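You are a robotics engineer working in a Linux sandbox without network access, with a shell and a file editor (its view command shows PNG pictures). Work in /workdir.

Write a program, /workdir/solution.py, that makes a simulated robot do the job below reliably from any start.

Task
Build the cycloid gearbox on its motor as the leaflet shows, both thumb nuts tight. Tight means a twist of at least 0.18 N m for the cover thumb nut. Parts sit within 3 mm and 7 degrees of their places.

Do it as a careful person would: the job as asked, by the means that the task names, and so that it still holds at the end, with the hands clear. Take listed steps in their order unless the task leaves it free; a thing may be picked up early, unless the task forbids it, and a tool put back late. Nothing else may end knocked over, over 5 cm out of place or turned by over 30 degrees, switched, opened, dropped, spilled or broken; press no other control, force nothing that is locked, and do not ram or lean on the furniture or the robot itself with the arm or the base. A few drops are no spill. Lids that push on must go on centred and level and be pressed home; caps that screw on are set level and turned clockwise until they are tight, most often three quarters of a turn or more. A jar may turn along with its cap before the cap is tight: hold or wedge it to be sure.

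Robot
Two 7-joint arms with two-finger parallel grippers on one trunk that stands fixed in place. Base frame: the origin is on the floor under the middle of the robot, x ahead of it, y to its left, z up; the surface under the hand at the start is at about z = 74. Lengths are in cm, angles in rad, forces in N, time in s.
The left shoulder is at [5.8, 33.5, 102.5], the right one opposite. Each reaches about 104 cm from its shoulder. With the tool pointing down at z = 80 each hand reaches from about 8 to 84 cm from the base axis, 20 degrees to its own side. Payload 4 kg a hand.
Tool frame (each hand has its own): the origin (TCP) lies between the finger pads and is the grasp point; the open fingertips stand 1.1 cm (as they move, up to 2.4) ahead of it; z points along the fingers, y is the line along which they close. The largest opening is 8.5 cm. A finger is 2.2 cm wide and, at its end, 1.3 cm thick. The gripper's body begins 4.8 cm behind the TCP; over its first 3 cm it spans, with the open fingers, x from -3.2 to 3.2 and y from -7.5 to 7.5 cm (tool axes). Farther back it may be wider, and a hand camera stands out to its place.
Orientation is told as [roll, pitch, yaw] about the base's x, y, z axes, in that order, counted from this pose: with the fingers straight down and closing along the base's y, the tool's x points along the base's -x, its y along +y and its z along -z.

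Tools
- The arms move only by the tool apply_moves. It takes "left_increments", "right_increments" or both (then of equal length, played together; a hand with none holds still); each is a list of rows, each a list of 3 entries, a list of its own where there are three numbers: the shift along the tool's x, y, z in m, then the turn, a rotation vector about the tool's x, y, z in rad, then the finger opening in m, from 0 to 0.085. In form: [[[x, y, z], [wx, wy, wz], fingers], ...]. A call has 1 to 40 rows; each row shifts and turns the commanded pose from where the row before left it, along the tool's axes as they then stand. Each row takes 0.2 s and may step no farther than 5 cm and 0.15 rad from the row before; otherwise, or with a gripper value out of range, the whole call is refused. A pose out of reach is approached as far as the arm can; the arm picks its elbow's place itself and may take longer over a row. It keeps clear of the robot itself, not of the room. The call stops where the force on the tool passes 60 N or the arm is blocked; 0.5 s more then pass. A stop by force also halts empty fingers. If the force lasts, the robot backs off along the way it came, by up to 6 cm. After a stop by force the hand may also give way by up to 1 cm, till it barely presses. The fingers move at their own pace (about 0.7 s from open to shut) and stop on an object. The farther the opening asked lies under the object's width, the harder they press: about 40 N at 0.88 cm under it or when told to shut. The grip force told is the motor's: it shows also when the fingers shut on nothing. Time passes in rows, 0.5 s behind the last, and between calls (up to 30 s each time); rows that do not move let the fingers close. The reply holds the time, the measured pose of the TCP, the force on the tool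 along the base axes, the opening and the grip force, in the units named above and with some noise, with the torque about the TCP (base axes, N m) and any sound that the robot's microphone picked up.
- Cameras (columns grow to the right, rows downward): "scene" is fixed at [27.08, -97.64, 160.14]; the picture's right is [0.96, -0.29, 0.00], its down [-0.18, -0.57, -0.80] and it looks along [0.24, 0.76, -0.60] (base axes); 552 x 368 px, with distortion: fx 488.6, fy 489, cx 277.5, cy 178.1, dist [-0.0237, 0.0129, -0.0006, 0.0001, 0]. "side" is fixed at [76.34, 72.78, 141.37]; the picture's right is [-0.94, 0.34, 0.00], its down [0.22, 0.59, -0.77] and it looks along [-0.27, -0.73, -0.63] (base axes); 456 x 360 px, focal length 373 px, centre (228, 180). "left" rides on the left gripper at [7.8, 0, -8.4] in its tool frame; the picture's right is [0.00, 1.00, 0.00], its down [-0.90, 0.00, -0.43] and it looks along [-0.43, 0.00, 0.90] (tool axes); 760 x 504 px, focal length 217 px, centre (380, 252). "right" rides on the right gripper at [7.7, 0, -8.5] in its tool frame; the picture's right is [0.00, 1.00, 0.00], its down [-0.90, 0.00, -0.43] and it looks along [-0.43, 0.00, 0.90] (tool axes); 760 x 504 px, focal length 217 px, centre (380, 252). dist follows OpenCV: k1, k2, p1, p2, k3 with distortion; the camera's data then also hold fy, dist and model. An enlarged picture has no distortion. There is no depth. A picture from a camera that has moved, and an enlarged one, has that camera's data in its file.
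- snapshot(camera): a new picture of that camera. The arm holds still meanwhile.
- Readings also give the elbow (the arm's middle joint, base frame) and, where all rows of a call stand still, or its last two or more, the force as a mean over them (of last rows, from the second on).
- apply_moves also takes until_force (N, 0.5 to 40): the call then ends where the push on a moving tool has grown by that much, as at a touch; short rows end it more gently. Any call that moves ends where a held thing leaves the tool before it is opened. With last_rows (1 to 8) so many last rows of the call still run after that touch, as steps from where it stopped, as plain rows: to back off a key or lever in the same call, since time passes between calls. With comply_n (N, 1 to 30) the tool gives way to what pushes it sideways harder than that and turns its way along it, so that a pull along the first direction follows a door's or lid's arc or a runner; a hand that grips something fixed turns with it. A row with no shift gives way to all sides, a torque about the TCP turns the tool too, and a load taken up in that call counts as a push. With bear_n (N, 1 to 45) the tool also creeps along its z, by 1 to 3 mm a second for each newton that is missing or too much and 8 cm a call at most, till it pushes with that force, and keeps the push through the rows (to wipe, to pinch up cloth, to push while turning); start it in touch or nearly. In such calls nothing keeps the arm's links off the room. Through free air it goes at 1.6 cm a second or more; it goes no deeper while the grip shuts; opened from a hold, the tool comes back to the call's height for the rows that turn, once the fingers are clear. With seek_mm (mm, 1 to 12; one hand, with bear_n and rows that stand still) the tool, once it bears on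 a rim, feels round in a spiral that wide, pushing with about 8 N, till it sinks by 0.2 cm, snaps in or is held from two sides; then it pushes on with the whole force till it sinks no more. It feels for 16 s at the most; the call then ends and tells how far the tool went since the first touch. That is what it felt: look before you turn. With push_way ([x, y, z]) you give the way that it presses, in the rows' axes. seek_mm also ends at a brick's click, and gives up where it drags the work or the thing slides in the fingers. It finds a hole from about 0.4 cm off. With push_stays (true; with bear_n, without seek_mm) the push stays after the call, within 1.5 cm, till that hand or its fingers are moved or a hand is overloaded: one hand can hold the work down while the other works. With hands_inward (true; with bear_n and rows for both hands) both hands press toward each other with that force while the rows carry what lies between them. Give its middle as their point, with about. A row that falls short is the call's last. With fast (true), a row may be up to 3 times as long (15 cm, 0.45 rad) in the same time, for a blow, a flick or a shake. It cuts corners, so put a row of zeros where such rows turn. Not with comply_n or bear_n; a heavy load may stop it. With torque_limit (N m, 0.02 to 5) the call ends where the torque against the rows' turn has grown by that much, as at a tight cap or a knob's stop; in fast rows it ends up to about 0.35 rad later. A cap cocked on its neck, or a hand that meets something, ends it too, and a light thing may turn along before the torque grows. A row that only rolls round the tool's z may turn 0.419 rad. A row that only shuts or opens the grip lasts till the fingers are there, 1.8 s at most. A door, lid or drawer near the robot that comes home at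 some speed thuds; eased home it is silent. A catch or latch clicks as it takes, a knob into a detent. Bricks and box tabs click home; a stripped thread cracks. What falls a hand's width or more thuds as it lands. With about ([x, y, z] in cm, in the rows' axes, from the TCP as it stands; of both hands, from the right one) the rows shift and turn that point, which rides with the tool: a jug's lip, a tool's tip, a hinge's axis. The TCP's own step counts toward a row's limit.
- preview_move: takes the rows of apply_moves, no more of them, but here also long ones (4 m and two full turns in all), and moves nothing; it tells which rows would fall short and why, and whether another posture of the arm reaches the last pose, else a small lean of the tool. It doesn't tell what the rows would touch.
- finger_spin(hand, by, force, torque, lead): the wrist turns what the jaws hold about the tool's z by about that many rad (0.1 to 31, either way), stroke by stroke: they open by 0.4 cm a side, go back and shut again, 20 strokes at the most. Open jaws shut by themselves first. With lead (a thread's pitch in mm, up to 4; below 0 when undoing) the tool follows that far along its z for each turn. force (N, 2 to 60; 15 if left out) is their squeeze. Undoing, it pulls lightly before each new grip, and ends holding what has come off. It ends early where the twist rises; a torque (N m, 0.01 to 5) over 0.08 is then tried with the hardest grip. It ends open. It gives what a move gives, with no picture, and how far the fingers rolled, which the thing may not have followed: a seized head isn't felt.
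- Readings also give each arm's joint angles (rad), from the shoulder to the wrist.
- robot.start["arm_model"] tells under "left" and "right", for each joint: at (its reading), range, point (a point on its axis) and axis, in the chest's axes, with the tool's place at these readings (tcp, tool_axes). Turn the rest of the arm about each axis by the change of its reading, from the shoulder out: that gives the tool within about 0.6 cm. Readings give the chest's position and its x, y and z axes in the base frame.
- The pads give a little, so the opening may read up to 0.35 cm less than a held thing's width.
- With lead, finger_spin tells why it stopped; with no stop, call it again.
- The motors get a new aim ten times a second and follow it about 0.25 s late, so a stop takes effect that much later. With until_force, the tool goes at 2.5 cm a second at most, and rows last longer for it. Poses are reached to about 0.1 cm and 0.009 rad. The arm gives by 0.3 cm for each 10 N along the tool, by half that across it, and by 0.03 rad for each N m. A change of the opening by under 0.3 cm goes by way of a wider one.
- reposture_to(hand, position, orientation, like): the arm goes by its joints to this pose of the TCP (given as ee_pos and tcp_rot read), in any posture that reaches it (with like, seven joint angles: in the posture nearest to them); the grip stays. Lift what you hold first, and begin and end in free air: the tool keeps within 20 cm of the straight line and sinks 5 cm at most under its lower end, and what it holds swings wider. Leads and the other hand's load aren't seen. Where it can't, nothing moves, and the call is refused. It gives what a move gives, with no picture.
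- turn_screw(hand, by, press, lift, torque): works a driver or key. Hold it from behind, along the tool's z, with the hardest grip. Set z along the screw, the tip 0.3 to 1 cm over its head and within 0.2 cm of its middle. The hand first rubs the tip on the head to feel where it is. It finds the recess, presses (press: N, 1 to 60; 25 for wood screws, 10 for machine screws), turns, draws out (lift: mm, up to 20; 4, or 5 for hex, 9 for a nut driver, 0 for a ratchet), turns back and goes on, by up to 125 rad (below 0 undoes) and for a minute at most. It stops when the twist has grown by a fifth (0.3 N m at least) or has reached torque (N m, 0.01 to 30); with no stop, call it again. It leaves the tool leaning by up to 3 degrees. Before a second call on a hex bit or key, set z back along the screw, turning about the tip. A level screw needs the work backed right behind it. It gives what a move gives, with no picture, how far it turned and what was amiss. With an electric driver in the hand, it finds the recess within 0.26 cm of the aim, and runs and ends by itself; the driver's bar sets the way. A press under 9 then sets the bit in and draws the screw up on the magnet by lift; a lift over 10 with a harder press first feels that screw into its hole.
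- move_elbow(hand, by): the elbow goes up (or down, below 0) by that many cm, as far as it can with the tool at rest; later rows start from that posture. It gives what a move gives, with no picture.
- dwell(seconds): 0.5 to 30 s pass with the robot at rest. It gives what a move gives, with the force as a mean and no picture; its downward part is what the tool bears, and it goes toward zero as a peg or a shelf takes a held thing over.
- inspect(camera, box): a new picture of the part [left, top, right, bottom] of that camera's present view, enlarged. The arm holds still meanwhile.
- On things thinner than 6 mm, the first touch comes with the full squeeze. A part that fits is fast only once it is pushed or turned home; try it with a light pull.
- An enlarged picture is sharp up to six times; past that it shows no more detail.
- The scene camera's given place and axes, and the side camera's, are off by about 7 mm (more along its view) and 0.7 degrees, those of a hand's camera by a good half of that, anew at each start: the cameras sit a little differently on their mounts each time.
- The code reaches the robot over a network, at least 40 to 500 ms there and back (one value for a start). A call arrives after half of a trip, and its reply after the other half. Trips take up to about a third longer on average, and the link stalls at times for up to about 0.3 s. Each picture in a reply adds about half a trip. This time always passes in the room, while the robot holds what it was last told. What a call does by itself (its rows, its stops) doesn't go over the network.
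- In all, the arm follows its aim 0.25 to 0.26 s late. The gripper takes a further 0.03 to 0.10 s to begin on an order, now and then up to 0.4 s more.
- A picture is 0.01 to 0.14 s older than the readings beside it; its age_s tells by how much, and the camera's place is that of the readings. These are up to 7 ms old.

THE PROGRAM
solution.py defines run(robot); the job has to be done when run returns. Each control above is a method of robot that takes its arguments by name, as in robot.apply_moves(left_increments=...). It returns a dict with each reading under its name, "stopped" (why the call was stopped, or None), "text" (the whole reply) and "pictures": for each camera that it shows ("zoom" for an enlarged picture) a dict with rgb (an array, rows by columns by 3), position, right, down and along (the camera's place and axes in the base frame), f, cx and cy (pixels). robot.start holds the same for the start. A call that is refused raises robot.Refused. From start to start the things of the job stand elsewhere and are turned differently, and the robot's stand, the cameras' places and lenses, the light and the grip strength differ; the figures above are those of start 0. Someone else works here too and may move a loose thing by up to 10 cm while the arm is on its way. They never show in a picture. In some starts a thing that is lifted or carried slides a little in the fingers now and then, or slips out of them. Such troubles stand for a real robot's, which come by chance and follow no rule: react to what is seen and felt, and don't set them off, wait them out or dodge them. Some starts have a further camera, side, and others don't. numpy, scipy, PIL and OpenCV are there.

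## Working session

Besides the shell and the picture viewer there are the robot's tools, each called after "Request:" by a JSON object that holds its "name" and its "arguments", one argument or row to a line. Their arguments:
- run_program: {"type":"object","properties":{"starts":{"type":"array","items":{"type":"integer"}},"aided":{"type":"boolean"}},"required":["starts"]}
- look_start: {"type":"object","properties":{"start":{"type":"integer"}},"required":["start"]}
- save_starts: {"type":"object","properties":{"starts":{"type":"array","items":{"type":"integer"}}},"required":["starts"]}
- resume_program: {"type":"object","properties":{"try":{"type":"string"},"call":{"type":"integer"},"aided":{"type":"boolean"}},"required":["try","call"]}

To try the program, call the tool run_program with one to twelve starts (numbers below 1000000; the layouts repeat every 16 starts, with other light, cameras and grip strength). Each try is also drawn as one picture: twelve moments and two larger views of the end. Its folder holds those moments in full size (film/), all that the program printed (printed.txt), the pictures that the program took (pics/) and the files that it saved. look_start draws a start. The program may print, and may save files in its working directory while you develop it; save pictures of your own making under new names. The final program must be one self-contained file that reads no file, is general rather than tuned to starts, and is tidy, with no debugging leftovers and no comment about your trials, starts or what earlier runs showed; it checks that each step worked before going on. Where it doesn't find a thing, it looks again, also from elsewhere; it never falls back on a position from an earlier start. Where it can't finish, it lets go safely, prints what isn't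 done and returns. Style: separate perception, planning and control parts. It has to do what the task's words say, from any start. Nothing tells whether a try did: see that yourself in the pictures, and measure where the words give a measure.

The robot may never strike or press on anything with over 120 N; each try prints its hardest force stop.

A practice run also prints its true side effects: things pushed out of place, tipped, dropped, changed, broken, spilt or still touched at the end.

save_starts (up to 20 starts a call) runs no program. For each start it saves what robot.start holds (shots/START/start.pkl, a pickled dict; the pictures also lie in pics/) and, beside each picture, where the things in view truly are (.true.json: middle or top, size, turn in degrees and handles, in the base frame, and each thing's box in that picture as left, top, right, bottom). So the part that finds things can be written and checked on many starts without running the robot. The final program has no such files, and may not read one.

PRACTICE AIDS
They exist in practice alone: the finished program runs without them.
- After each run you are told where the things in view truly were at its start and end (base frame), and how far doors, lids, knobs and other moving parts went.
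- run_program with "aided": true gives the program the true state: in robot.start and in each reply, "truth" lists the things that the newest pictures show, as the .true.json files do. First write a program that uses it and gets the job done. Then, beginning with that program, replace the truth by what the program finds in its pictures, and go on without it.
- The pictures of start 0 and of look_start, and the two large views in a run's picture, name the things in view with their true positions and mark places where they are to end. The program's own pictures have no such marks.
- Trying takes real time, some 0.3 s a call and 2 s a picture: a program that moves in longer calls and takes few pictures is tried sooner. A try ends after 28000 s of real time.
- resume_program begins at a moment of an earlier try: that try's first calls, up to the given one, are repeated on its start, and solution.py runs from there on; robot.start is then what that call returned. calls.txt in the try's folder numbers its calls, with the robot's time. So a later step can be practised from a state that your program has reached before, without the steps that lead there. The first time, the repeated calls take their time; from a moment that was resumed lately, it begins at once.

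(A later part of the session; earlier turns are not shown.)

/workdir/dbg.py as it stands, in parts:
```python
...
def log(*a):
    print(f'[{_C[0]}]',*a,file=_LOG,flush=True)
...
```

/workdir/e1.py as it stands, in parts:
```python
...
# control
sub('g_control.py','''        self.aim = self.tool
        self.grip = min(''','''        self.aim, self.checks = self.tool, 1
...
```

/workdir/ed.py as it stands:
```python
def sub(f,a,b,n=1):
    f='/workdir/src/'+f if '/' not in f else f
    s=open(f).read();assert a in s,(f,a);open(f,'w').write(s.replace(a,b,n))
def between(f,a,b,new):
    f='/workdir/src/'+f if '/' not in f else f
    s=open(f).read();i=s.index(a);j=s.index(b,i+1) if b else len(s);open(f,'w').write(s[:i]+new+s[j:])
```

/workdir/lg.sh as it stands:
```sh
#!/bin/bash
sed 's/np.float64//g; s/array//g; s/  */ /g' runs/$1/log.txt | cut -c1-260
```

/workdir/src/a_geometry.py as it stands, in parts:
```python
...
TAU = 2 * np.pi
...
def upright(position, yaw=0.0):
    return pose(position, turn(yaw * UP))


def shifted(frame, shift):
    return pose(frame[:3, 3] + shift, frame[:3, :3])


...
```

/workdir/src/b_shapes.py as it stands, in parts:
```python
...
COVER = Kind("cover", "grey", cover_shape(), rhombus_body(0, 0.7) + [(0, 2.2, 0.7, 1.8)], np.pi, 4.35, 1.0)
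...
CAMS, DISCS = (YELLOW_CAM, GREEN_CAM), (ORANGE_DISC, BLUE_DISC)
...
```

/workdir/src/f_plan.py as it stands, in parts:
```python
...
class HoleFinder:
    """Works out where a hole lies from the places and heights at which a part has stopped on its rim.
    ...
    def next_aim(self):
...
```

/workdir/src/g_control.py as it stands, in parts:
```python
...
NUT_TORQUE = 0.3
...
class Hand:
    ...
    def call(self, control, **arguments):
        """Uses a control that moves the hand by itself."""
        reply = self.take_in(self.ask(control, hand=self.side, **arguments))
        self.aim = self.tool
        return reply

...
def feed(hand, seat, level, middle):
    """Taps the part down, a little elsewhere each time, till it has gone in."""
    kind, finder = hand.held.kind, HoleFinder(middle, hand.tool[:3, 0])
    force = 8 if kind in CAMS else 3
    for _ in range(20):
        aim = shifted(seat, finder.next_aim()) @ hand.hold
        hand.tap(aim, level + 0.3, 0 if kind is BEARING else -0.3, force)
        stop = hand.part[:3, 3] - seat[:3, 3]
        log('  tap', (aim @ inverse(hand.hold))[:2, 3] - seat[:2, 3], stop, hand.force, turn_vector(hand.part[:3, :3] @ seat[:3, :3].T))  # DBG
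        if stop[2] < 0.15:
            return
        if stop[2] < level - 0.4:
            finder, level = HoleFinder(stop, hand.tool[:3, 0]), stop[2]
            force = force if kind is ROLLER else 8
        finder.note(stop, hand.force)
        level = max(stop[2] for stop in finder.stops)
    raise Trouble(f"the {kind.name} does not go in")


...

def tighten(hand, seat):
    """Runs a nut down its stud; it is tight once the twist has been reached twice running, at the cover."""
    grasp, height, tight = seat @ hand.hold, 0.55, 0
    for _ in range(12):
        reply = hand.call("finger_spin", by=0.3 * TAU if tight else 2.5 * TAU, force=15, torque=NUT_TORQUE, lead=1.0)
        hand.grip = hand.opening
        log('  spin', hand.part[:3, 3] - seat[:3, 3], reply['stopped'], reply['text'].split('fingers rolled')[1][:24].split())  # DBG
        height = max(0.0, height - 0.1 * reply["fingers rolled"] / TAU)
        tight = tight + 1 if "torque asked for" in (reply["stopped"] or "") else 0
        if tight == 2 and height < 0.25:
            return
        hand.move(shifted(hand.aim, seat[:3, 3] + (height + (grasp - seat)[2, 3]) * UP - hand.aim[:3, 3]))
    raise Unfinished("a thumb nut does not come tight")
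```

Request:
{"name": "run_program", "arguments": {
  "starts": [32,33,34,35,36,37,38,39]
}}

```text
start 32: the program ran to its end; ended at 1313 s after 417 calls; force stops 0; side effects: none; picture: runs/034_start32/film.png
truly, at the start (base frame, cm): yellow cam middle [71.2, -3.4, 74.6], turned -17.0 degrees; orange lobed disc middle [55.8, 7.6, 74.5], turned -151.0 degrees; green cam middle [44.6, -10.2, 74.6], turned -2.0 degrees; blue lobed disc middle [49.3, 23.2, 74.5], turned -172.0 degrees; ring roller middle [46.0, -24.9, 76.9], turned -71.0 degrees; ring roller middle [47.3, -28.9, 76.9], turned -71.0 degrees; ring roller middle [48.6, -32.9, 76.9], turned -71.0 degrees; ring roller middle [50.0, -36.9, 76.9], turned -71.0 degrees; ring roller middle [50.7, -23.3, 76.9], turned -71.0 degrees; ring roller middle [52.0, -27.3, 76.9], turned -71.0 degrees; ring roller middle [53.4, -31.3, 76.9], turned -71.0 degrees; ring roller middle [54.7, -35.3, 76.9], turned -71.0 degrees; output flange middle [59.8, 38.6, 76.9], turned 89.0 degrees; ball bearing middle [64.2, -19.1, 74.5], turned -109.0 degrees; gearbox cover middle [76.2, -24.8, 74.9], turned 56.0 degrees; cover thumb nut middle [55.9, 21.9, 74.7], turned 172.0 degrees
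truly, at the end (base frame, cm): yellow cam middle [58.4, -6.2, 80.8], turned -92.0 degrees; orange lobed disc middle [58.4, -6.1, 80.9], turned -141.0 degrees; green cam middle [58.4, -5.8, 82.1], turned -89.0 degrees; blue lobed disc middle [58.3, -5.8, 82.1], turned 167.0 degrees; ring roller middle [58.4, -2.7, 81.5], turned -19.0 degrees; ring roller middle [56.1, -3.6, 81.5], turned -4.0 degrees; ring roller middle [58.4, -9.3, 81.5], turned 20.0 degrees; ring roller middle [56.1, -8.3, 81.5], turned -116.0 degrees; ring roller middle [60.7, -3.6, 81.5], turned -139.0 degrees; ring roller middle [61.7, -6.0, 81.5], turned 49.0 degrees; ring roller middle [60.7, -8.3, 81.5], turned -4.0 degrees; ring roller middle [55.1, -6.0, 81.5], turned -42.0 degrees; output flange middle [58.4, -6.0, 83.6], turned 116.0 degrees; ball bearing middle [58.4, -5.9, 83.9], turned -149.0 degrees; gearbox cover middle [58.4, -5.9, 84.8], turned 90.0 degrees; cover thumb nut middle [58.4, -12.4, 85.4], turned 109.0 degrees
The gearbox is built and both thumb nuts are tight.

start 33: the program ran to its end; ended at 1222 s after 428 calls; force stops 0; side effects: none; picture: runs/034_start33/film.png
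truly, at the start (base frame, cm): yellow cam middle [51.0, -11.7, 74.6], turned 139.0 degrees; orange lobed disc middle [71.5, 15.8, 74.5], turned 155.0 degrees; green cam middle [77.4, -2.2, 74.6], turned -152.0 degrees; blue lobed disc middle [60.5, 15.9, 74.5], turned 8.0 degrees; ring roller middle [53.1, -30.5, 76.9], turned -89.0 degrees; ring roller middle [53.2, -34.7, 76.9], turned -89.0 degrees; ring roller middle [53.3, -38.9, 76.9], turned -89.0 degrees; ring roller middle [53.4, -43.1, 76.9], turned -89.0 degrees; ring roller middle [58.1, -30.4, 76.9], turned -89.0 degrees; ring roller middle [58.2, -34.6, 76.9], turned -89.0 degrees; ring roller middle [58.3, -38.8, 76.9], turned -89.0 degrees; ring roller middle [58.4, -43.0, 76.9], turned -89.0 degrees; output flange middle [73.2, 32.6, 76.9], turned 92.0 degrees; ball bearing middle [59.9, 4.3, 74.5], turned -154.0 degrees; gearbox cover middle [73.3, -35.3, 74.9], turned -128.0 degrees; cover thumb nut middle [83.4, 0.2, 74.7], turned -132.0 degrees
truly, at the end (base frame, cm): yellow cam middle [63.4, -11.2, 80.8], turned -89.0 degrees; orange lobed disc middle [63.5, -11.3, 80.9], turned 116.0 degrees; green cam middle [63.4, -10.8, 82.1], turned -87.0 degrees; blue lobed disc middle [63.5, -10.8, 82.1], turned 12.0 degrees; ring roller middle [65.7, -8.6, 81.5], turned -59.0 degrees; ring roller middle [63.4, -7.7, 81.5], turned 166.0 degrees; ring roller middle [61.1, -8.7, 81.5], turned -104.0 degrees; ring roller middle [60.1, -11.0, 81.5], turned -6.0 degrees; ring roller middle [66.7, -11.0, 81.5], turned -112.0 degrees; ring roller middle [65.8, -13.4, 81.5], turned -104.0 degrees; ring roller middle [63.4, -14.3, 81.5], turned -89.0 degrees; ring roller middle [61.0, -13.3, 81.5],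 turned -82.0 degrees; output flange middle [63.4, -11.0, 83.6], turned 64.0 degrees; ball bearing middle [63.4, -11.0, 83.9], turned -161.0 degrees; gearbox cover middle [63.4, -11.0, 84.8], turned -90.0 degrees; cover thumb nut middle [63.4, -17.4, 85.4], turned 75.0 degrees
The gearbox is built and both thumb nuts are tight.

start 34: the program ran to its end; ended at 1382 s after 436 calls; force stops 0; side effects: none; picture: runs/034_start34/film.png
truly, at the start (base frame, cm): yellow cam middle [80.4, 38.9, 74.6], turned 68.0 degrees; orange lobed disc middle [70.3, 34.2, 74.5], turned 24.0 degrees; green cam middle [50.8, 25.4, 74.6], turned -2.0 degrees; blue lobed disc middle [54.8, 15.2, 74.5], turned -73.0 degrees; ring roller middle [63.3, -17.8, 76.9], turned -87.0 degrees; ring roller middle [63.5, -22.0, 76.9], turned -87.0 degrees; ring roller middle [63.7, -26.2, 76.9], turned -87.0 degrees; ring roller middle [63.9, -30.4, 76.9], turned -87.0 degrees; ring roller middle [68.3, -17.6, 76.9], turned -87.0 degrees; ring roller middle [68.5, -21.8, 76.9], turned -87.0 degrees; ring roller middle [68.7, -26.0, 76.9], turned -87.0 degrees; ring roller middle [68.9, -30.2, 76.9], turned -87.0 degrees; output flange middle [54.5, 45.1, 76.9], turned -119.0 degrees; ball bearing middle [66.1, 20.2, 74.5], turned 101.0 degrees; gearbox cover middle [74.8, 0.6, 74.9], turned -85.0 degrees; cover thumb nut middle [52.1, 5.3, 74.7], turned 165.0 degrees
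truly, at the end (base frame, cm): yellow cam middle [63.4, -1.2, 80.8], turned -90.0 degrees; orange lobed disc middle [63.3, -1.1, 80.9], turned -38.0 degrees; green cam middle [63.4, -0.8, 82.1], turned -90.0 degrees; blue lobed disc middle [63.4, -0.9, 82.1], turned -90.0 degrees; ring roller middle [66.7, -1.0, 81.5], turned -49.0 degrees; ring roller middle [63.4, 2.3, 81.5], turned -19.0 degrees; ring roller middle [61.1, 1.4, 81.5], turned -94.0 degrees; ring roller middle [60.1, -1.0, 81.5], turned -59.0 degrees; ring roller middle [65.7, 1.3, 81.5], turned -102.0 degrees; ring roller middle [65.7, -3.3, 81.5], turned -102.0 degrees; ring roller middle [63.4, -4.3, 81.5], turned -87.0 degrees; ring roller middle [61.1, -3.4, 81.5], turned -133.0 degrees; output flange middle [63.4, -0.9, 83.6], turned 168.0 degrees; ball bearing middle [63.4, -0.9, 83.9], turned 79.0 degrees; gearbox cover middle [63.4, -1.0, 84.8], turned -90.0 degrees; cover thumb nut middle [63.4, -7.4, 85.4], turned 135.0 degrees
The gearbox is built and both thumb nuts are tight.

start 35: the program ran to its end; ended at 1240 s after 428 calls; force stops 0; side effects: none; picture: runs/034_start35/film.png
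truly, at the start (base frame, cm): yellow cam middle [54.3, 41.8, 74.6], turned -121.0 degrees; orange lobed disc middle [90.8, 28.5, 74.5], turned 2.0 degrees; green cam middle [56.8, -7.1, 74.6], turned -89.0 degrees; blue lobed disc middle [51.6, 13.7, 74.5], turned 44.0 degrees; ring roller middle [56.0, -15.5, 76.9], turned -87.0 degrees; ring roller middle [56.2, -19.7, 76.9], turned -87.0 degrees; ring roller middle [56.4, -23.9, 76.9], turned -87.0 degrees; ring roller middle [56.6, -28.1, 76.9], turned -87.0 degrees; ring roller middle [61.0, -15.3, 76.9], turned -87.0 degrees; ring roller middle [61.2, -19.5, 76.9], turned -87.0 degrees; ring roller middle [61.4, -23.7, 76.9], turned -87.0 degrees; ring roller middle [61.6, -27.9, 76.9], turned -87.0 degrees; output flange middle [70.3, 16.5, 76.9], turned -5.0 degrees; ball bearing middle [75.8, -0.2, 74.5], turned 51.0 degrees; gearbox cover middle [77.6, -15.5, 74.9], turned 77.0 degrees; cover thumb nut middle [72.3, 28.3, 74.7], turned -19.0 degrees
truly, at the end (base frame, cm): yellow cam middle [63.4, 3.8, 80.8], turned -92.0 degrees; orange lobed disc middle [63.3, 3.9, 80.9], turned -38.0 degrees; green cam middle [63.4, 4.2, 82.1], turned -91.0 degrees; blue lobed disc middle [63.4, 4.3, 82.1], turned 64.0 degrees; ring roller middle [66.7, 4.0, 81.5], turned -72.0 degrees; ring roller middle [65.8, 1.7, 81.5], turned -42.0 degrees; ring roller middle [63.4, 0.7, 81.5], turned -87.0 degrees; ring roller middle [61.1, 1.6, 81.5], turned -125.0 degrees; ring roller middle [65.7, 6.4, 81.5], turned -162.0 degrees; ring roller middle [63.4, 7.3, 81.5], turned -132.0 degrees; ring roller middle [61.1, 6.3, 81.5], turned -94.0 degrees; ring roller middle [60.1, 4.0, 81.5], turned -58.0 degrees; output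 flange middle [63.4, 4.0, 83.6], turned -90.0 degrees; ball bearing middle [63.5, 4.0, 83.9], turned 62.0 degrees; gearbox cover middle [63.5, 4.1, 84.8], turned 90.0 degrees; cover thumb nut middle [63.4, 10.4, 85.4], turned -70.0 degrees
The gearbox is built and both thumb nuts are tight.

start 36: the program ran to its end; ended at 1695 s after 543 calls; force stops 0; side effects: none; picture: runs/034_start36/film.png
truly, at the start (base frame, cm): yellow cam middle [73.2, -4.5, 74.6], turned 26.0 degrees; orange lobed disc middle [51.5, -14.8, 74.5], turned -118.0 degrees; green cam middle [69.9, -22.8, 74.6], turned -50.0 degrees; blue lobed disc middle [61.1, 18.8, 74.5], turned 134.0 degrees; ring roller middle [51.5, -23.6, 76.9], turned -89.0 degrees; ring roller middle [51.5, -27.8, 76.9], turned -89.0 degrees; ring roller middle [51.6, -32.0, 76.9], turned -89.0 degrees; ring roller middle [51.7, -36.2, 76.9], turned -89.0 degrees; ring roller middle [56.5, -23.6, 76.9], turned -89.0 degrees; ring roller middle [56.5, -27.8, 76.9], turned -89.0 degrees; ring roller middle [56.6, -32.0, 76.9], turned -89.0 degrees; ring roller middle [56.7, -36.2, 76.9], turned -89.0 degrees; output flange middle [63.7, 3.5, 76.9], turned -47.0 degrees; ball bearing middle [54.8, -0.5, 74.5], turned 8.0 degrees; gearbox cover middle [79.2, -35.3, 74.9], turned 18.0 degrees; cover thumb nut middle [74.0, 27.0, 74.7], turned -35.0 degrees
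truly, at the end (base frame, cm): yellow cam middle [63.4, -11.2, 80.8], turned -92.0 degrees; orange lobed disc middle [63.5, -11.1, 80.9], turned -140.0 degrees; green cam middle [63.4, -10.8, 82.1], turned -89.0 degrees; blue lobed disc middle [63.4, -10.8, 82.1], turned 116.0 degrees; ring roller middle [66.7, -11.0, 81.5], turned -74.0 degrees; ring roller middle [63.4, -7.7, 81.5], turned -14.0 degrees; ring roller middle [61.1, -8.6, 81.5], turned -104.0 degrees; ring roller middle [60.1, -11.0, 81.5], turned -7.0 degrees; ring roller middle [65.8, -8.7, 81.5], turned -168.0 degrees; ring roller middle [65.8, -13.4, 81.5], turned -97.0 degrees; ring roller middle [63.4, -14.3, 81.5], turned -89.0 degrees; ring roller middle [61.1, -13.3, 81.5], turned -81.0 degrees; output flange middle [63.4, -11.0, 83.6], turned -89.0 degrees; ball bearing middle [63.4, -11.1, 83.9], turned -70.0 degrees; gearbox cover middle [63.3, -11.0, 84.8], turned 90.0 degrees; cover thumb nut middle [63.4, -4.6, 85.4], turned -143.0 degrees
Stopped: a thumb nut does not come tight. Not done: thumb nut.

start 37: the program ran to its end; ended at 1462 s after 470 calls; force stops 0; side effects: none; picture: runs/034_start37/film.png
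truly, at the start (base frame, cm): yellow cam middle [79.6, 24.3, 74.6], turned -90.0 degrees; orange lobed disc middle [55.3, 16.1, 74.5], turned 106.0 degrees; green cam middle [76.8, 13.6, 74.6], turned 143.0 degrees; blue lobed disc middle [67.2, 14.6, 74.5], turned -59.0 degrees; ring roller middle [61.1, -30.2, 76.9], turned -94.0 degrees; ring roller middle [60.8, -34.4, 76.9], turned -94.0 degrees; ring roller middle [60.5, -38.6, 76.9], turned -94.0 degrees; ring roller middle [60.2, -42.8, 76.9], turned -94.0 degrees; ring roller middle [66.1, -30.6, 76.9], turned -94.0 degrees; ring roller middle [65.8, -34.8, 76.9], turned -94.0 degrees; ring roller middle [65.5, -39.0, 76.9], turned -94.0 degrees; ring roller middle [65.2, -43.1, 76.9], turned -94.0 degrees; output flange middle [58.5, 0.8, 76.9], turned 49.0 degrees; ball bearing middle [71.6, 22.4, 74.5], turned 19.0 degrees; gearbox cover middle [76.6, -8.9, 74.9], turned 67.0 degrees; cover thumb nut middle [73.5, 5.7, 74.7], turned -43.0 degrees
truly, at the end (base frame, cm): yellow cam middle [63.4, -11.2, 80.8], turned -92.0 degrees; orange lobed disc middle [63.4, -11.2, 80.9], turned 115.0 degrees; green cam middle [63.4, -10.8, 82.1], turned -91.0 degrees; blue lobed disc middle [63.4, -10.9, 82.1], turned -90.0 degrees; ring roller middle [65.7, -8.6, 81.5], turned -64.0 degrees; ring roller middle [63.4, -7.7, 81.5], turned 168.0 degrees; ring roller middle [63.4, -14.3, 81.5], turned -95.0 degrees; ring roller middle [61.1, -13.3, 81.5], turned -79.0 degrees; ring roller middle [66.7, -11.0, 81.5], turned -117.0 degrees; ring roller middle [65.7, -13.3, 81.5], turned -110.0 degrees; ring roller middle [61.0, -8.6, 81.5], turned -109.0 degrees; ring roller middle [60.1, -11.0, 81.5], turned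 -20.0 degrees; output flange middle [63.4, -11.0, 83.6], turned -39.0 degrees; ball bearing middle [63.4, -11.0, 83.9], turned 2.0 degrees; gearbox cover middle [63.4, -11.1, 84.8], turned 90.0 degrees; cover thumb nut middle [63.4, -17.4, 85.4], turned -145.0 degrees
The gearbox is built and both thumb nuts are tight.

start 38: the program ran to its end; ended at 1433 s after 479 calls; force stops 0; side effects: none; picture: runs/034_start38/film.png
truly, at the start (base frame, cm): yellow cam middle [49.3, -6.2, 74.6], turned -84.0 degrees; orange lobed disc middle [67.4, 24.2, 74.5], turned 110.0 degrees; green cam middle [75.1, -9.8, 74.6], turned 122.0 degrees; blue lobed disc middle [56.2, 28.8, 74.5], turned -137.0 degrees; ring roller middle [50.6, -22.4, 76.9], turned -55.0 degrees; ring roller middle [53.0, -25.9, 76.9], turned -55.0 degrees; ring roller middle [55.5, -29.3, 76.9], turned -55.0 degrees; ring roller middle [57.9, -32.7, 76.9], turned -55.0 degrees; ring roller middle [54.7, -19.6, 76.9], turned -55.0 degrees; ring roller middle [57.1, -23.0, 76.9], turned -55.0 degrees; ring roller middle [59.6, -26.4, 76.9], turned -55.0 degrees; ring roller middle [62.0, -29.8, 76.9], turned -55.0 degrees; output flange middle [55.3, 10.6, 76.9], turned -40.0 degrees; ball bearing middle [73.8, 13.3, 74.5], turned 140.0 degrees; gearbox cover middle [74.4, -28.6, 74.9], turned -122.0 degrees; cover thumb nut middle [81.3, -16.0, 74.7], turned -91.0 degrees
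truly, at the end (base frame, cm): yellow cam middle [63.4, -11.2, 80.8], turned -92.0 degrees; orange lobed disc middle [63.4, -11.3, 80.9], turned 64.0 degrees; green cam middle [63.4, -10.8, 82.1], turned -91.0 degrees; blue lobed disc middle [63.3, -10.8, 82.1], turned 166.0 degrees; ring roller middle [63.4, -7.7, 81.5], turned -100.0 degrees; ring roller middle [63.4, -14.3, 81.5], turned 12.0 degrees; ring roller middle [61.1, -13.3, 81.5], turned -40.0 degrees; ring roller middle [60.1, -11.0, 81.5], turned 20.0 degrees; ring roller middle [66.7, -11.0, 81.5], turned -21.0 degrees; ring roller middle [65.7, -8.7, 81.5], turned 26.0 degrees; ring roller middle [65.8, -13.3, 81.5], turned 28.0 degrees; ring roller middle [61.0, -8.7, 81.5], turned -40.0 degrees; output flange middle [63.4, -11.0, 83.6], turned -90.0 degrees; ball bearing middle [63.4, -11.0, 83.9], turned 87.0 degrees; gearbox cover middle [63.3, -11.1, 84.8], turned -90.0 degrees; cover thumb nut middle [63.4, -17.4, 85.4], turned -101.0 degrees
The gearbox is built and both thumb nuts are tight.

start 39: the program ran to its end; ended at 1427 s after 522 calls; force stops 0; side effects: none; picture: runs/034_start39/film.png
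truly, at the start (base frame, cm): yellow cam middle [57.9, 24.3, 74.6], turned 51.0 degrees; orange lobed disc middle [74.2, 23.8, 74.5], turned -164.0 degrees; green cam middle [66.1, -28.2, 74.6], turned 117.0 degrees; blue lobed disc middle [87.5, 10.4, 74.5], turned 170.0 degrees; ring roller middle [58.5, -39.3, 76.9], turned -63.0 degrees; ring roller middle [60.4, -43.0, 76.9], turned -63.0 degrees; ring roller middle [62.3, -46.8, 76.9], turned -63.0 degrees; ring roller middle [64.2, -50.5, 76.9], turned -63.0 degrees; ring roller middle [63.0, -37.0, 76.9], turned -63.0 degrees; ring roller middle [64.9, -40.8, 76.9], turned -63.0 degrees; ring roller middle [66.8, -44.5, 76.9], turned -63.0 degrees; ring roller middle [68.6, -48.3, 76.9], turned -63.0 degrees; output flange middle [54.7, -21.0, 76.9], turned -92.0 degrees; ball bearing middle [64.6, 14.8, 74.5], turned -2.0 degrees; gearbox cover middle [83.1, -6.6, 74.9], turned 118.0 degrees; cover thumb nut middle [66.3, 4.0, 74.7], turned -86.0 degrees
truly, at the end (base frame, cm): yellow cam middle [68.4, -16.2, 80.8], turned -93.0 degrees; orange lobed disc middle [68.4, -16.2, 80.9], turned 115.0 degrees; green cam middle [68.4, -15.8, 82.1], turned -90.0 degrees; blue lobed disc middle [68.3, -15.8, 82.1], turned 167.0 degrees; ring roller middle [70.7, -18.3, 81.5], turned -3.0 degrees; ring roller middle [68.4, -12.7, 81.5], turned -94.0 degrees; ring roller middle [66.1, -13.6, 81.5], turned -19.0 degrees; ring roller middle [65.1, -16.0, 81.5], turned 19.0 degrees; ring roller middle [71.7, -16.0, 81.5], turned -19.0 degrees; ring roller middle [70.7, -13.7, 81.5], turned 34.0 degrees; ring roller middle [68.4, -19.3, 81.5], turned 11.0 degrees; ring roller middle [66.1, -18.4, 81.5], turned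 -56.0 degrees; output flange middle [68.4, -16.0, 83.6], turned -142.0 degrees; ball bearing middle [68.4, -16.0, 83.9], turned -51.0 degrees; gearbox cover middle [68.5, -16.0, 84.8], turned 90.0 degrees; cover thumb nut middle [68.4, -22.4, 85.4], turned -154.0 degrees
The gearbox is built and both thumb nuts are tight.
```

```bash
cd /workdir; grep "TROUBLE\|STOP\|SOUND\|GAVE" runs/034*/log.txt | cut -c10-150; ./lg.sh 034_start36 | sed -n '/== step 15/,$p' | grep -v 'moved' | cut -c1-170 | tail -40
```

```text
start34/log.txt:[152] TROUBLE the blue disc has slid in the fingers [63.31 -0.97 86.1 ] 5.71
start35/log.txt:[90] TROUBLE the orange disc has slid in the fingers [63.46  4.04 85.07] 5.69
start35/log.txt:[103] TROUBLE the orange disc has slid in the fingers [63.67  3.94 84.89] 5.67
start36/log.txt:[156] STOP stopped in row 6 (right hand): the held thing left the tool; the commanded pose is now the measured one 0.01 [ 56.
start36/log.txt:[156] TROUBLE the roller has slipped out of the fingers [ 56.71 -23.51  84.75] 0.01
start36/log.txt:[185] TROUBLE the roller is not where it was [ 50.82 -23.73  84.64] 2.24
start36/log.txt:[358] STOP stopped in row 7 (right hand): the held thing left the tool; the commanded pose is now the measured one 2.24 [56.2
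start36/log.txt:[358] TROUBLE the bearing has slipped out of the fingers [56.22 -2.24 89.89] 2.24
start36/log.txt:[376] STOP stopped in row 6 (right hand): the held thing left the tool; the commanded pose is now the measured one 2.24 [60. 
start36/log.txt:[376] TROUBLE the bearing has slipped out of the fingers [60.    1.18 80.42] 2.24
start36/log.txt:[454] TROUBLE the thumb nut has slid in the fingers [ 63.48 -17.49  89.58] 2.64
start36/log.txt:[542] GAVE UP a thumb nut does not come tight
start38/log.txt:[261] STOP stopped in row 6 (right hand): the held thing left the tool; the commanded pose is now the measured one 0.01 [ 52.
start38/log.txt:[261] TROUBLE the roller has slipped out of the fingers [ 52.74 -25.55  84.76] 0.01
start39/log.txt:[404] TROUBLE the cover does not go in [ 68.33 -16.1   88.89] 4.36
start39/log.txt:[485] TROUBLE the thumb nut is not where it was [59.92  5.96 80.59] 4.01
[451] grip 2.67 23.5 [-0.4 -0.6 -0.3] [-0.021 0.025 -0.002]
[454] hold 96 0.72 [-0.364 -0.082 0.001 0. 0. -0. ] 2.64 abs [-0.358 -0.045 2.639]
[454] TROUBLE the thumb nut has slid in the fingers [ 63.48 -17.49 89.58] 2.64
[458] down [ 0.203 0.06 -0.19 ] [-1.1 0.7 -0.2]
[460] plan right [ 64.703 -25.44 76.572] -2.44 [ 0. -0. 0.] None
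[462] examine 97 thumb nut 0.77 [ 64.661 -25.405 73.932] 0.0
[462] plan right [ 64.661 -25.405 76.572] -2.44 [-0. 0. 0.] None
[466] grip 2.66 24.3 [ 0.3 0.2 -0.2] [ 0.019 -0.025 -0.032]
[470] hold 98 0.73 [-0.044 -0.022 0. 0. 0. 0. ] 2.66 abs [-0.032 -0.053 2.608]
[474] tap [-0.086 -0.177 0.76 ] [-0.7 0.1 0.2]
[476] tap [-0.002 0.047 0.55 ] [-0.3 0.1 0.4]
[478] spin [-0.06 -0.106 0.309] None [':', '15.708', 'strokes:', '6']
[480] spin [-0.005 -0.078 0.23 ] None [':', '12.741', 'strokes:', '5']
[482] spin [-0.102 -0.01 -0.099] the twist at the wrist rose to the torque asked for [':', '9.652', 'strokes:', '6', 'stopp']
[484] spin [ 0.083 -0.082 0.02 ] the twist at the wrist rose to the torque asked for [':', '0.017', 'strokes:', '2', 'stopp']
[485] == step 16 1473
[485] plan left [73.627 26.698 76.64 ] 2.97 [ 0. -0. 0.] (([57., 9.]), (0.0))
[488] examine 99 thumb nut 0.74 [74.025 27.051 73.899] -0.0
[488] plan left [74.025 27.051 76.539] 2.97 [-0. -0. 0.] (([57., 9.]), (0.0))
[495] grip 2.75 23.6 [-0.4 -0.8 0.8] [ 0.055 -0.031 -0.009]
[498] down [-0.02 0.066 0.02 ] [-0.3 0.8 0.2]
[500] plan right [56.98 9.066 76.539] -2.27 [ 0. -0. 0.] None
[505] examine 100 thumb nut 0.78 [57.053 9.114 73.932] -0.0
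[505] plan right [57.053 9.114 76.572] -2.27 [ 0. 0. -0.] None
[510] grip 2.77 23.7 [0.5 0.6 0.5] [-0.033 0.046 -0.002]
[513] hold 101 0.77 [ 0.005 -0.086 0. -0. 0. 0. ] 2.77 abs [-0.009 -0.032 2.639]
[517] tap [-0.079 -0.001 0.54 ] [-0.8 0.3 0.2]
[519] spin [-0.071 -0.054 0.41 ] None [':', '15.708', 'strokes:', '6']
[521] spin [-0.116 -0.12 0.12 ] None [':', '15.708', 'strokes:', '6']
[523] spin [-0.143 -0.032 -0.04 ] the twist at the wrist rose to the torque asked for [':', '6.946', 'strokes:', '5', 'stopp']
[525] spin [-0.08 -0.014 -0.06 ] None [':', '1.885', 'strokes:', '4']
[527] spin [-0.069 0.017 0. ] the twist at the wrist rose to the torque asked for [':', '0.035', 'strokes:', '2', 'stopp']
[529] spin [-0.006 -0.017 0.081] None [':', '1.885', 'strokes:', '3']
[531] spin [-0.007 -0.002 -0.03 ] the twist at the wrist rose to the torque asked for [':', '0.035', 'strokes:', '2', 'stopp']
[533] spin [ 0.097 -0.714 0.07 ] None [':', '1.885', 'strokes:', '3']
[535] spin [-0.059 -0.01 0.12 ] the twist at the wrist rose to the torque asked for [':', '0.035', 'strokes:', '2', 'stopp']
[537] spin [-0.007 -0.049 -0.05 ] None [':', '1.885', 'strokes:', '3']
[539] spin [-0.176 -0.151 -0.03 ] None [':', '9.425', 'strokes:', '7']
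[541] spin [0.068 0.022 0.04 ] the twist at the wrist rose to the torque asked for [':', '0.017', 'strokes:', '2', 'stopp']
[542] GAVE UP a thumb nut does not come tight
```

View /workdir/runs/034_start36/film.png

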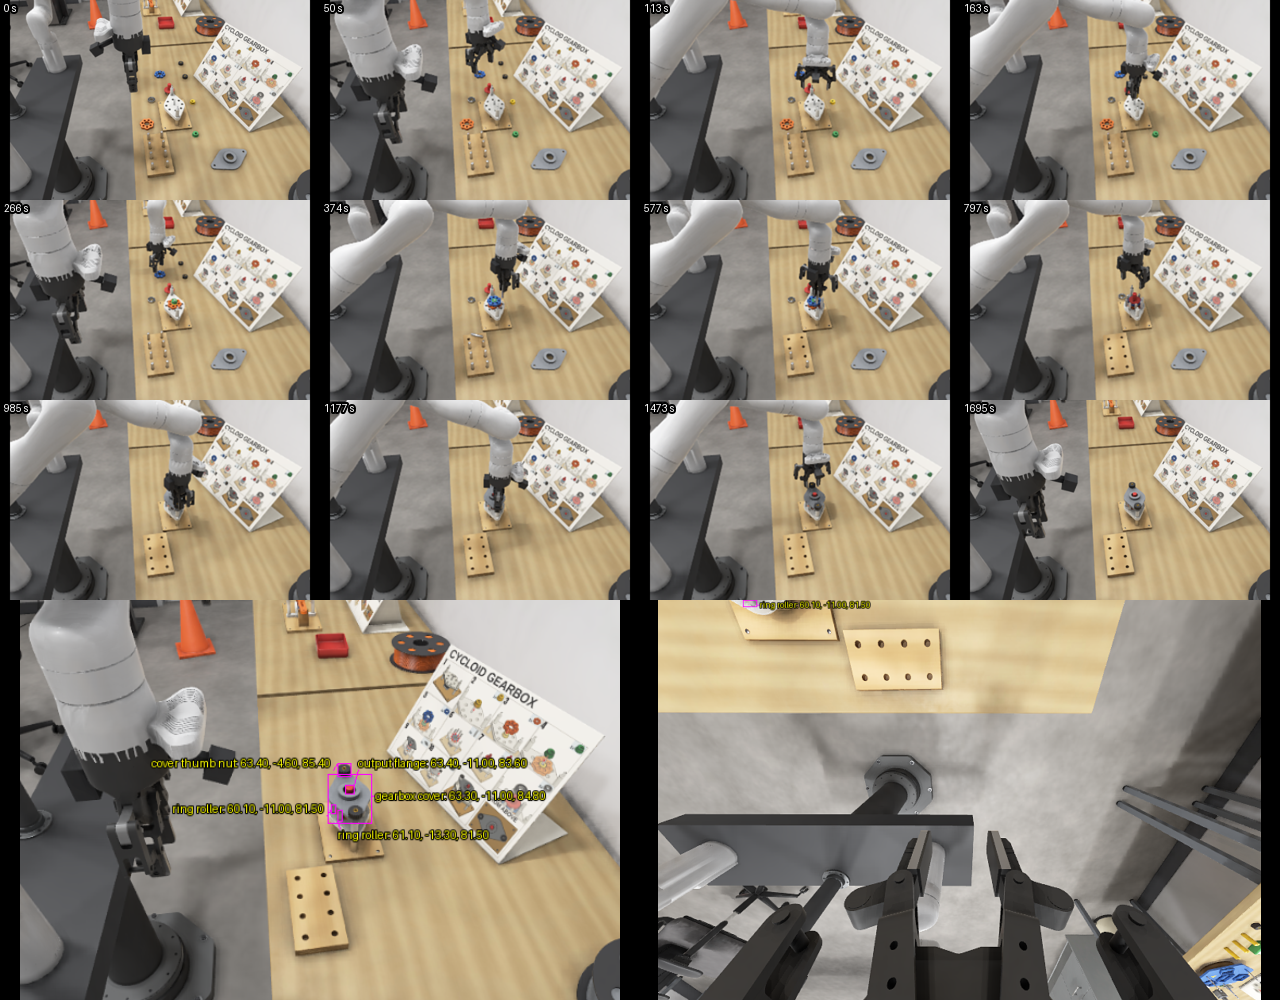

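```bash
cd /workdir && for n in 523 525 527 533 539; do awk -v n="[$n]" '$1==n{p=1;print;next} /^\[/{p=0} p' runs/034_start36/replies.txt | grep -v '^left_\|chest\|elbow' | tr '\n' ';' | sed 's/right_//g' | cut -c1-520; echo; done; grep -h 'spin' runs/034*/log.txt | awk '{print ($0 ~ /torque asked/)?"T":"-"}' | tr -d '\n'; echo;  ./lg.sh 034_start39 | sed -n '/== step 14/,/== step 15/p' | grep -v 'moved' | cut -c1-130 | head -48
```

```text
[523] finger_spin {'hand': 'right', 'by': 15.707963267948966, 'force': 15, 'torque': 0.3, 'lead': 1.0};clock: 1444.9;ee_pos: [63.36, -4.63, 87.18];tcp_rot: [-0.007, 0.018, -2.634];contact_force: [-0.3, 0.7, -0.6];mean force: [0.31, 0.01, -0.21];wrist_torque: [-0.02, -0.03, 0.0];opening: 4.13;grip_force: 0.0;joint angles: [0.405, 0.929, -0.119, 0.958, 0.091, 1.241, 0.003];fingers rolled: 6.946;strokes: 5;stopped: the twist at the wrist rose to the torque asked for;

[525] finger_spin {'hand': 'right', 'by': 1.8849555921538759, 'force': 15, 'torque': 0.3, 'lead': 1.0};clock: 1473.3;ee_pos: [63.38, -4.59, 87.16];tcp_rot: [-0.009, -0.01, 1.658];contact_force: [-0.3, -0.3, 0.5];mean force: [-0.24, 0.11, 0.13];wrist_torque: [0.01, -0.02, 0.02];opening: 4.07;grip_force: 0.0;joint angles: [0.581, 0.935, 0.318, 0.962, -0.274, 1.267, -1.792];fingers rolled: 1.885;strokes: 4;

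[527] finger_spin {'hand': 'right', 'by': 15.707963267948966, 'force': 15, 'torque': 0.3, 'lead': 1.0};clock: 1486.7;ee_pos: [63.39, -4.55, 87.22];tcp_rot: [-0.007, -0.01, 1.492];contact_force: [-1.0, 0.9, 0.5];mean force: [-0.01, -0.05, 0.04];wrist_torque: [-0.04, -0.01, 0.0];opening: 4.13;grip_force: 0.2;joint angles: [0.597, 0.939, 0.353, 0.956, -0.302, 1.278, -1.946];fingers rolled: 0.035;strokes: 2;stopped: the twist at the wrist rose to the torque asked for;

[533] finger_spin {'hand': 'right', 'by': 1.8849555921538759, 'force': 15, 'torque': 0.3, 'lead': 1.0};clock: 1554.8;ee_pos: [63.58, -5.27, 87.29];tcp_rot: [0.0, -0.003, 1.691];contact_force: [0.1, 0.1, -0.5];mean force: [-0.27, -0.32, -0.4];wrist_torque: [0.01, -0.01, 0.01];opening: 4.04;grip_force: 0.2;joint angles: [0.567, 0.939, 0.307, 0.946, -0.258, 1.288, -1.759];fingers rolled: 1.885;strokes: 3;

[539] finger_spin {'hand': 'right', 'by': 15.707963267948966, 'force': 15, 'torque': 0.3, 'lead': 1.0};clock: 1663.5;ee_pos: [63.33, -4.65, 87.19];tcp_rot: [-0.002, 0.006, 0.342];contact_force: [0.4, -1.1, -0.2];mean force: [-0.23, -0.13, -0.09];wrist_torque: [0.02, 0.03, -0.01];opening: 4.13;grip_force: 0.1;joint angles: [0.681, 0.979, 0.583, 0.941, -0.487, 1.342, -3.007];fingers rolled: 9.425;strokes: 7;

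--TT--TT--TT--TT--T-T-TT--TT--TT--TT--TT--T-T-T-T--T--TT--TT--TT--TT--TT--TT
[363] == step 14 1000
[363] plan right [83.094 -6.789 77.421] -2.63 [ 0.195 -0.349 0. ] (([ 64.5, -66. ]), (0.0))
[365] examine 73 cover 0.72 [83.019 -6.598 73.934] -61.6
[365] plan right [82.683 -6.78 77.355] -2.65 [ 0.19 -0.352 0. ] (([ 64.5, -66. ]), (0.0))
[369] grip 4.41 25.9 [-0.4 -0.9 -0.2] [ 0.037 -0.09 0.035]
[372] down [ 0.125 0.012 -0.031] [-1.2 -0.1 1.1]
[374] plan right [ 64.625 -65.988 77.097] -2.88 [ 0. -0. 0.] None
[376] examine 74 cover 0.73 [ 64.61 -66.079 73.934] 75.1
[376] plan right [ 64.61 -66.079 77.097] -2.88 [-0. -0. 0.] None
[379] grip 4.42 25.7 [0.5 0.9 1.2] [0.03 0.049 0.133]
[382] hold 75 0.62 [ 0.005 -0.133 0. -0. 0. -0. ] 4.42 abs [-0.044 -0.094 3.296]
[385] tap [0. 0.] [-0.036 -0.123 1.701] [ 0.3 -1.3 0. ] [0.001 0.008 0.001]
[386] tap [0. 0.] [-0.036 0.007 1.711] [0.1 0.8 0.5] [0.001 0.008 0.001]
[387] tap [0.03 0.01] [-0.066 0.007 1.711] [ 0. -0.4 0.4] [0.001 0.008 0.001]
[388] tap [0.03 0.01] [-0.006 -0.003 1.711] [-0.6 0.3 0. ] [0.001 0.008 0.001]
[389] tap [0.05 0.02] [0.014 0.017 1.711] [-0.1 -0.6 -0.1] [0.001 0.008 0.001]
[390] tap [0.07 0.02] [0.024 0.027 1.701] [ 0.1 -0.8 0. ] [0.001 0.008 0.001]
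[391] tap [ 0.01 -0.05] [-0.086 -0.053 1.691] [-0.2 -0.4 0.1] [0.001 0.008 0.001]
[392] tap [ 0.02 -0.05] [0.024 0.017 1.701] [ 0.7 -0.1 -0.2] [0.001 0.008 0.001]
[393] tap [ 0.01 -0.06] [ 0.014 -0.093 1.711] [-0.8 -0.6 -0.3] [0.001 0.008 0.001]
[394] tap [0.09 0.02] [0.064 0.027 1.711] [-0.1 -0.9 1.3] [0.001 0.008 0.001]
[395] tap [ 0.05 -0.04] [ 0.064 -0.023 1.701] [ 0.1 -0.5 1.1] [0.001 0.008 0.001]
[396] tap [-0.02 -0.05] [-0.086 -0.033 1.711] [ 0. -0.9 0.7] [0.001 0.008 0.001]
[397] tap [0. 0.08] [0.014 0.047 1.701] [-0.5 -0.9 -0.1] [0.001 0.008 0.001]
[398] tap [-0.01 -0.05] [-0.026 0.037 1.721] [-0.3 -0.2 1. ] [0.001 0.008 0.001]
[399] tap [-0.01 -0.05] [-0.076 -0.013 1.701] [-0.5 -0.4 0.7] [0.001 0.008 0.001]
[400] tap [-0.01 -0.05] [-0.026 -0.103 1.701] [ 0. -0.7 -0.1] [0.001 0.008 0.001]
[401] tap [0.09 0.08] [-0.026 0.107 1.701] [-1.1 -0.8 0.2] [0.001 0.008 0.001]
[402] tap [0.09 0.08] [0.144 0.067 1.711] [-0.1 0.2 1.1] [0.001 0.008 0.001]
[403] tap [ 0. -0.05] [-0.076 -0.073 1.711] [-0.1 0.6 0.9] [0.001 0.008 0.001]
[404] tap [ 0. -0.05] [-0.066 -0.063 1.711] [ 0.3 -1. 0.1] [0.001 0.008 0.001]
[404] TROUBLE the cover does not go in [ 68.33 -16.1 88.89] 4.36
[407] down [-0.124 0.052 0.21 ] [-0.7 -0.6 0.3]
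[409] plan right [ 64.376 -65.948 77.097] 3.05 [ 0. -0. 0.] None
[411] examine 76 cover 0.72 [ 64.312 -66.047 73.934] 49.9
[411] plan right [ 64.312 -66.047 77.097] 2.97 [ 0. -0. 0.] None
[414] grip 4.4 26.1 [-0.8 -0.2 0. ] [-0.002 0.037 0.023]
[417] hold 77 0.61 [ 0.087 -0.13 0. 0. -0. -0.001] 4.4 abs [ 0.08 -0.084 3.187]
[420] tap [0. 0.] [ 0.018 -0.008 0.412] [0.7 0.3 0.1] [ 0.005 -0.01 -0.007]
[421] tap [0.058 0.012] [0.133 0.089 0.311] [-0.5 -1. 1. ] [ 0.004 -0.008 -0.007]
[422] tap [0.078 0.022] [ 0.099 0.037 -0.048] [-0.8 -1.5 5.1] [ 0.006 -0.01 -0.005]
[425] fitted 78 cover 0.61 [-0.051 0.087 3.75 ] -0.2
[425] == step 15 1173
```

```bash
cd /workdir && cat > an8.py <<'E'
import sys,re,glob,collections
T=collections.defaultdict(list)
names={0:'ycam',1:'odisc',2:'gcam',3:'bdisc',12:'flange',13:'bearing',14:'cover',15:'nut',16:'nut'}
for r in sys.argv[1:]:
  for f in sorted(glob.glob(f'runs/{r}*/log.txt')):
    step=0;n=0
    for l in list(open(f))+['] hold']:
        if '] hold' in l or '== step' in l:
            if n: T[names.get(step,'roller')].append(n)
            n=0
        if '== step' in l: step=int(l.split()[3])
        if '  tap' in l: n+=1
for k,v in T.items(): print(k,sorted(v) if k!='roller' else collections.Counter(v))
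E
python3 an8.py 028 029 031 033 034; grep -h 'fitted.*cover' runs/0[23]*/log.txt | awk '{print $NF}' | tr '\n' ' '; grep -h 'calib' runs/03[14]*/log.txt | awk '{printf "%.4f ", $(NF-1)+1.5708}'
```

```text
ycam [1, 1, 1, 1, 1, 1, 1, 1, 1, 1, 1, 1, 1, 1, 2, 2, 2, 3, 3, 3, 3, 3, 4, 6, 7, 8, 8, 9, 11]
odisc [1, 1, 1, 1, 1, 1, 2, 2, 2, 2, 2, 2, 2, 3, 3, 3, 3, 4, 4, 4, 4, 4, 4, 5, 5, 5, 7, 12, 13]
gcam [1, 1, 1, 1, 1, 1, 1, 1, 1, 1, 1, 1, 1, 1, 2, 2, 2, 2, 3, 3, 3, 4, 4, 4, 4, 4, 5, 5, 13]
bdisc [1, 1, 1, 1, 2, 2, 2, 2, 2, 2, 2, 2, 2, 3, 4, 4, 4, 4, 4, 4, 5, 5, 5, 6, 7, 7, 11, 12]
roller Counter({1: 146, 2: 9, 3: 6, 4: 1})
flange [1, 1, 1, 1, 1, 1, 1, 1, 1, 1, 1, 1, 1, 1, 1, 2, 3, 3]
bearing [1, 1, 1, 1, 1, 1, 1, 1, 1, 1, 1, 1, 1, 1, 1, 1, 1, 1]
cover [1, 1, 1, 1, 1, 1, 2, 3, 3, 3, 3, 3, 4, 4, 4, 6, 6, 20]
nut [1, 1, 1, 1, 1, 1, 1, 1, 1, 1, 1, 1, 1, 1, 1, 1, 1, 1, 1, 1, 1, 1, 1, 1, 1, 2, 2, 2, 2, 2, 2, 2, 4, 20, 20, 20, 20]
0.1 -0.3 -0.5 0.2 0.3 0.1 -0.1 was was 0.1 0.5 -0.7 -0.2 -0.1 -0.3 -0.3 -0.1 0.6 0.2 -0.1 0.5 0.5 -0.2 0.0000 0.0002 0.0014 0.0006 -0.0008 -0.0004 -0.0016 0.0000 3.1409 -0.0013 3.1416 -0.0013 3.1437 0.0005 3.1415 -0.0002 3.1393 -0.0022 3.1431 -0.0013 3.1413 -0.0022 3.1429 0.0012 
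```

```bash
cd /workdir && python3 - <<'E'
from ed import *
sub('g_control.py','''    """Taps the part down, a little elsewhere each time, till it has gone in."""
    kind, finder = hand.held.kind, HoleFinder(middle, hand.tool[:3, 0])
    force = 8 if kind in CAMS else 3
    for _ in range(20):
        aim = shifted(seat, finder.next_aim()) @ hand.hold
''','''    """Taps the part down, a little elsewhere each time, till it has gone in.

    The cover has to meet two studs at once, so it is also tried a little turned."""
    kind, finder = hand.held.kind, HoleFinder(middle, hand.tool[:3, 0])
    force, twist = 8 if kind in CAMS else 3, 0.0
    for count in range(20):
        if kind is COVER and level > 1 and count % 4 == 0:
            finder, twist = HoleFinder(middle, hand.tool[:3, 0]), (0, -0.007, 0.007, -0.014, 0.014)[count // 4]
        aim = shifted(seat, finder.next_aim()) @ upright((0, 0, 0), twist) @ hand.hold
''')
between('g_control.py','def tighten(hand, seat):','        hand.grip = hand.opening','''def tighten(hand, seat):
    """Runs a nut down its stud; it is tight once the twist has been reached twice with the nut at the cover."""
    grasp, height, tight = seat @ hand.hold, 0.55, 0
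    for _ in range(12):
        reply = hand.call("finger_spin", by=0.6 * TAU if tight else 2.5 * TAU, force=15, torque=NUT_TORQUE, lead=1.0)
''')
sub('g_control.py','''        tight = tight + 1 if "torque asked for" in (reply["stopped"] or "") else 0
        if tight == 2 and height < 0.25:
''','''        tight += height < 0.25 and "torque asked for" in (reply["stopped"] or "")
        if tight == 2:
''')
E
for s in 34 35; do ./lg.sh 034_start$s | grep -B3 "slid" | grep 'hold\|grip' | cut -c1-140; done; grep -h '] hold' runs/034*/log.txt | sed 's/\[ /[/g; s/  */ /g' | awk '$(NF-4)>5.4 && $(NF-4)<5.9 {print $4,$5,$6}' | tr '\n' ';'
```

```text
[152] hold 38 0.73 [-0.391 0.126 -0.001 -0. -0. 0.019] 5.71 abs [-0.378 -0.033 2.231]
[90] hold 28 0.54 [-0.423 -0.183 0.002 0. 0. 0.002] 5.69 abs [-0.41 0.026 2.207]
[103] hold 30 0.48 [-0.672 -0.08 -0.001 -0. -0. 0. ] 5.67 abs [-0.626 0.108 2.254]
0.72 [0.006 0.148;0.78 [0.032 0.06;0.72 [-0.07 -0.086;0.77 [0.003 0.031;0.72 [0.067 -0.069;0.73 [-0.391 0.126;0.78 [0.02 0.034;0.54 [-0.423 -0.183;0.48 [-0.672 -0.08;0.72 [-0.021 -0.019;0.78 [0.007 0.034;0.72 [-0.043 -0.016;0.77 [0.004 0.079;0.73 [0.012 -0.008;0.77 [0.019 0.109;0.75 [-0.003 -0.154;0.78 [-0.048 -0.014;0.74 [-0.059 -0.108;0.78 [0.028 -0.113;
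```

```bash
cd /workdir && cat mk.sh && cat final.sh && wc -l src/*.py && ./mk.sh && wc -l solution.py
```

```text
#!/bin/bash
cat src/[a-h]_*.py dbg.py ${1:-probe.py} > solution.py; python3 -m py_compile solution.py && python3 -m pyflakes solution.py 2>/dev/null | head
#!/bin/bash
cat src/[a-h]_*.py | grep -v '# DBG$' | python3 -c "import sys;sys.stdout.write(sys.stdin.read().rstrip()+'\n')" > solution.py
python3 -m py_compile solution.py; python3 -m pyflakes solution.py; awk 'length>120{print FILENAME": "FNR": "length}' solution.py; grep -n 'log(\|dbg\|DBG\|_time' solution.py
    94 src/a_geometry.py
   261 src/b_shapes.py
   343 src/c_vision.py
   304 src/d_survey.py
    87 src/e_reach.py
   351 src/f_plan.py
   265 src/g_control.py
   357 src/h_job.py
  2062 total
2125 solution.py
```

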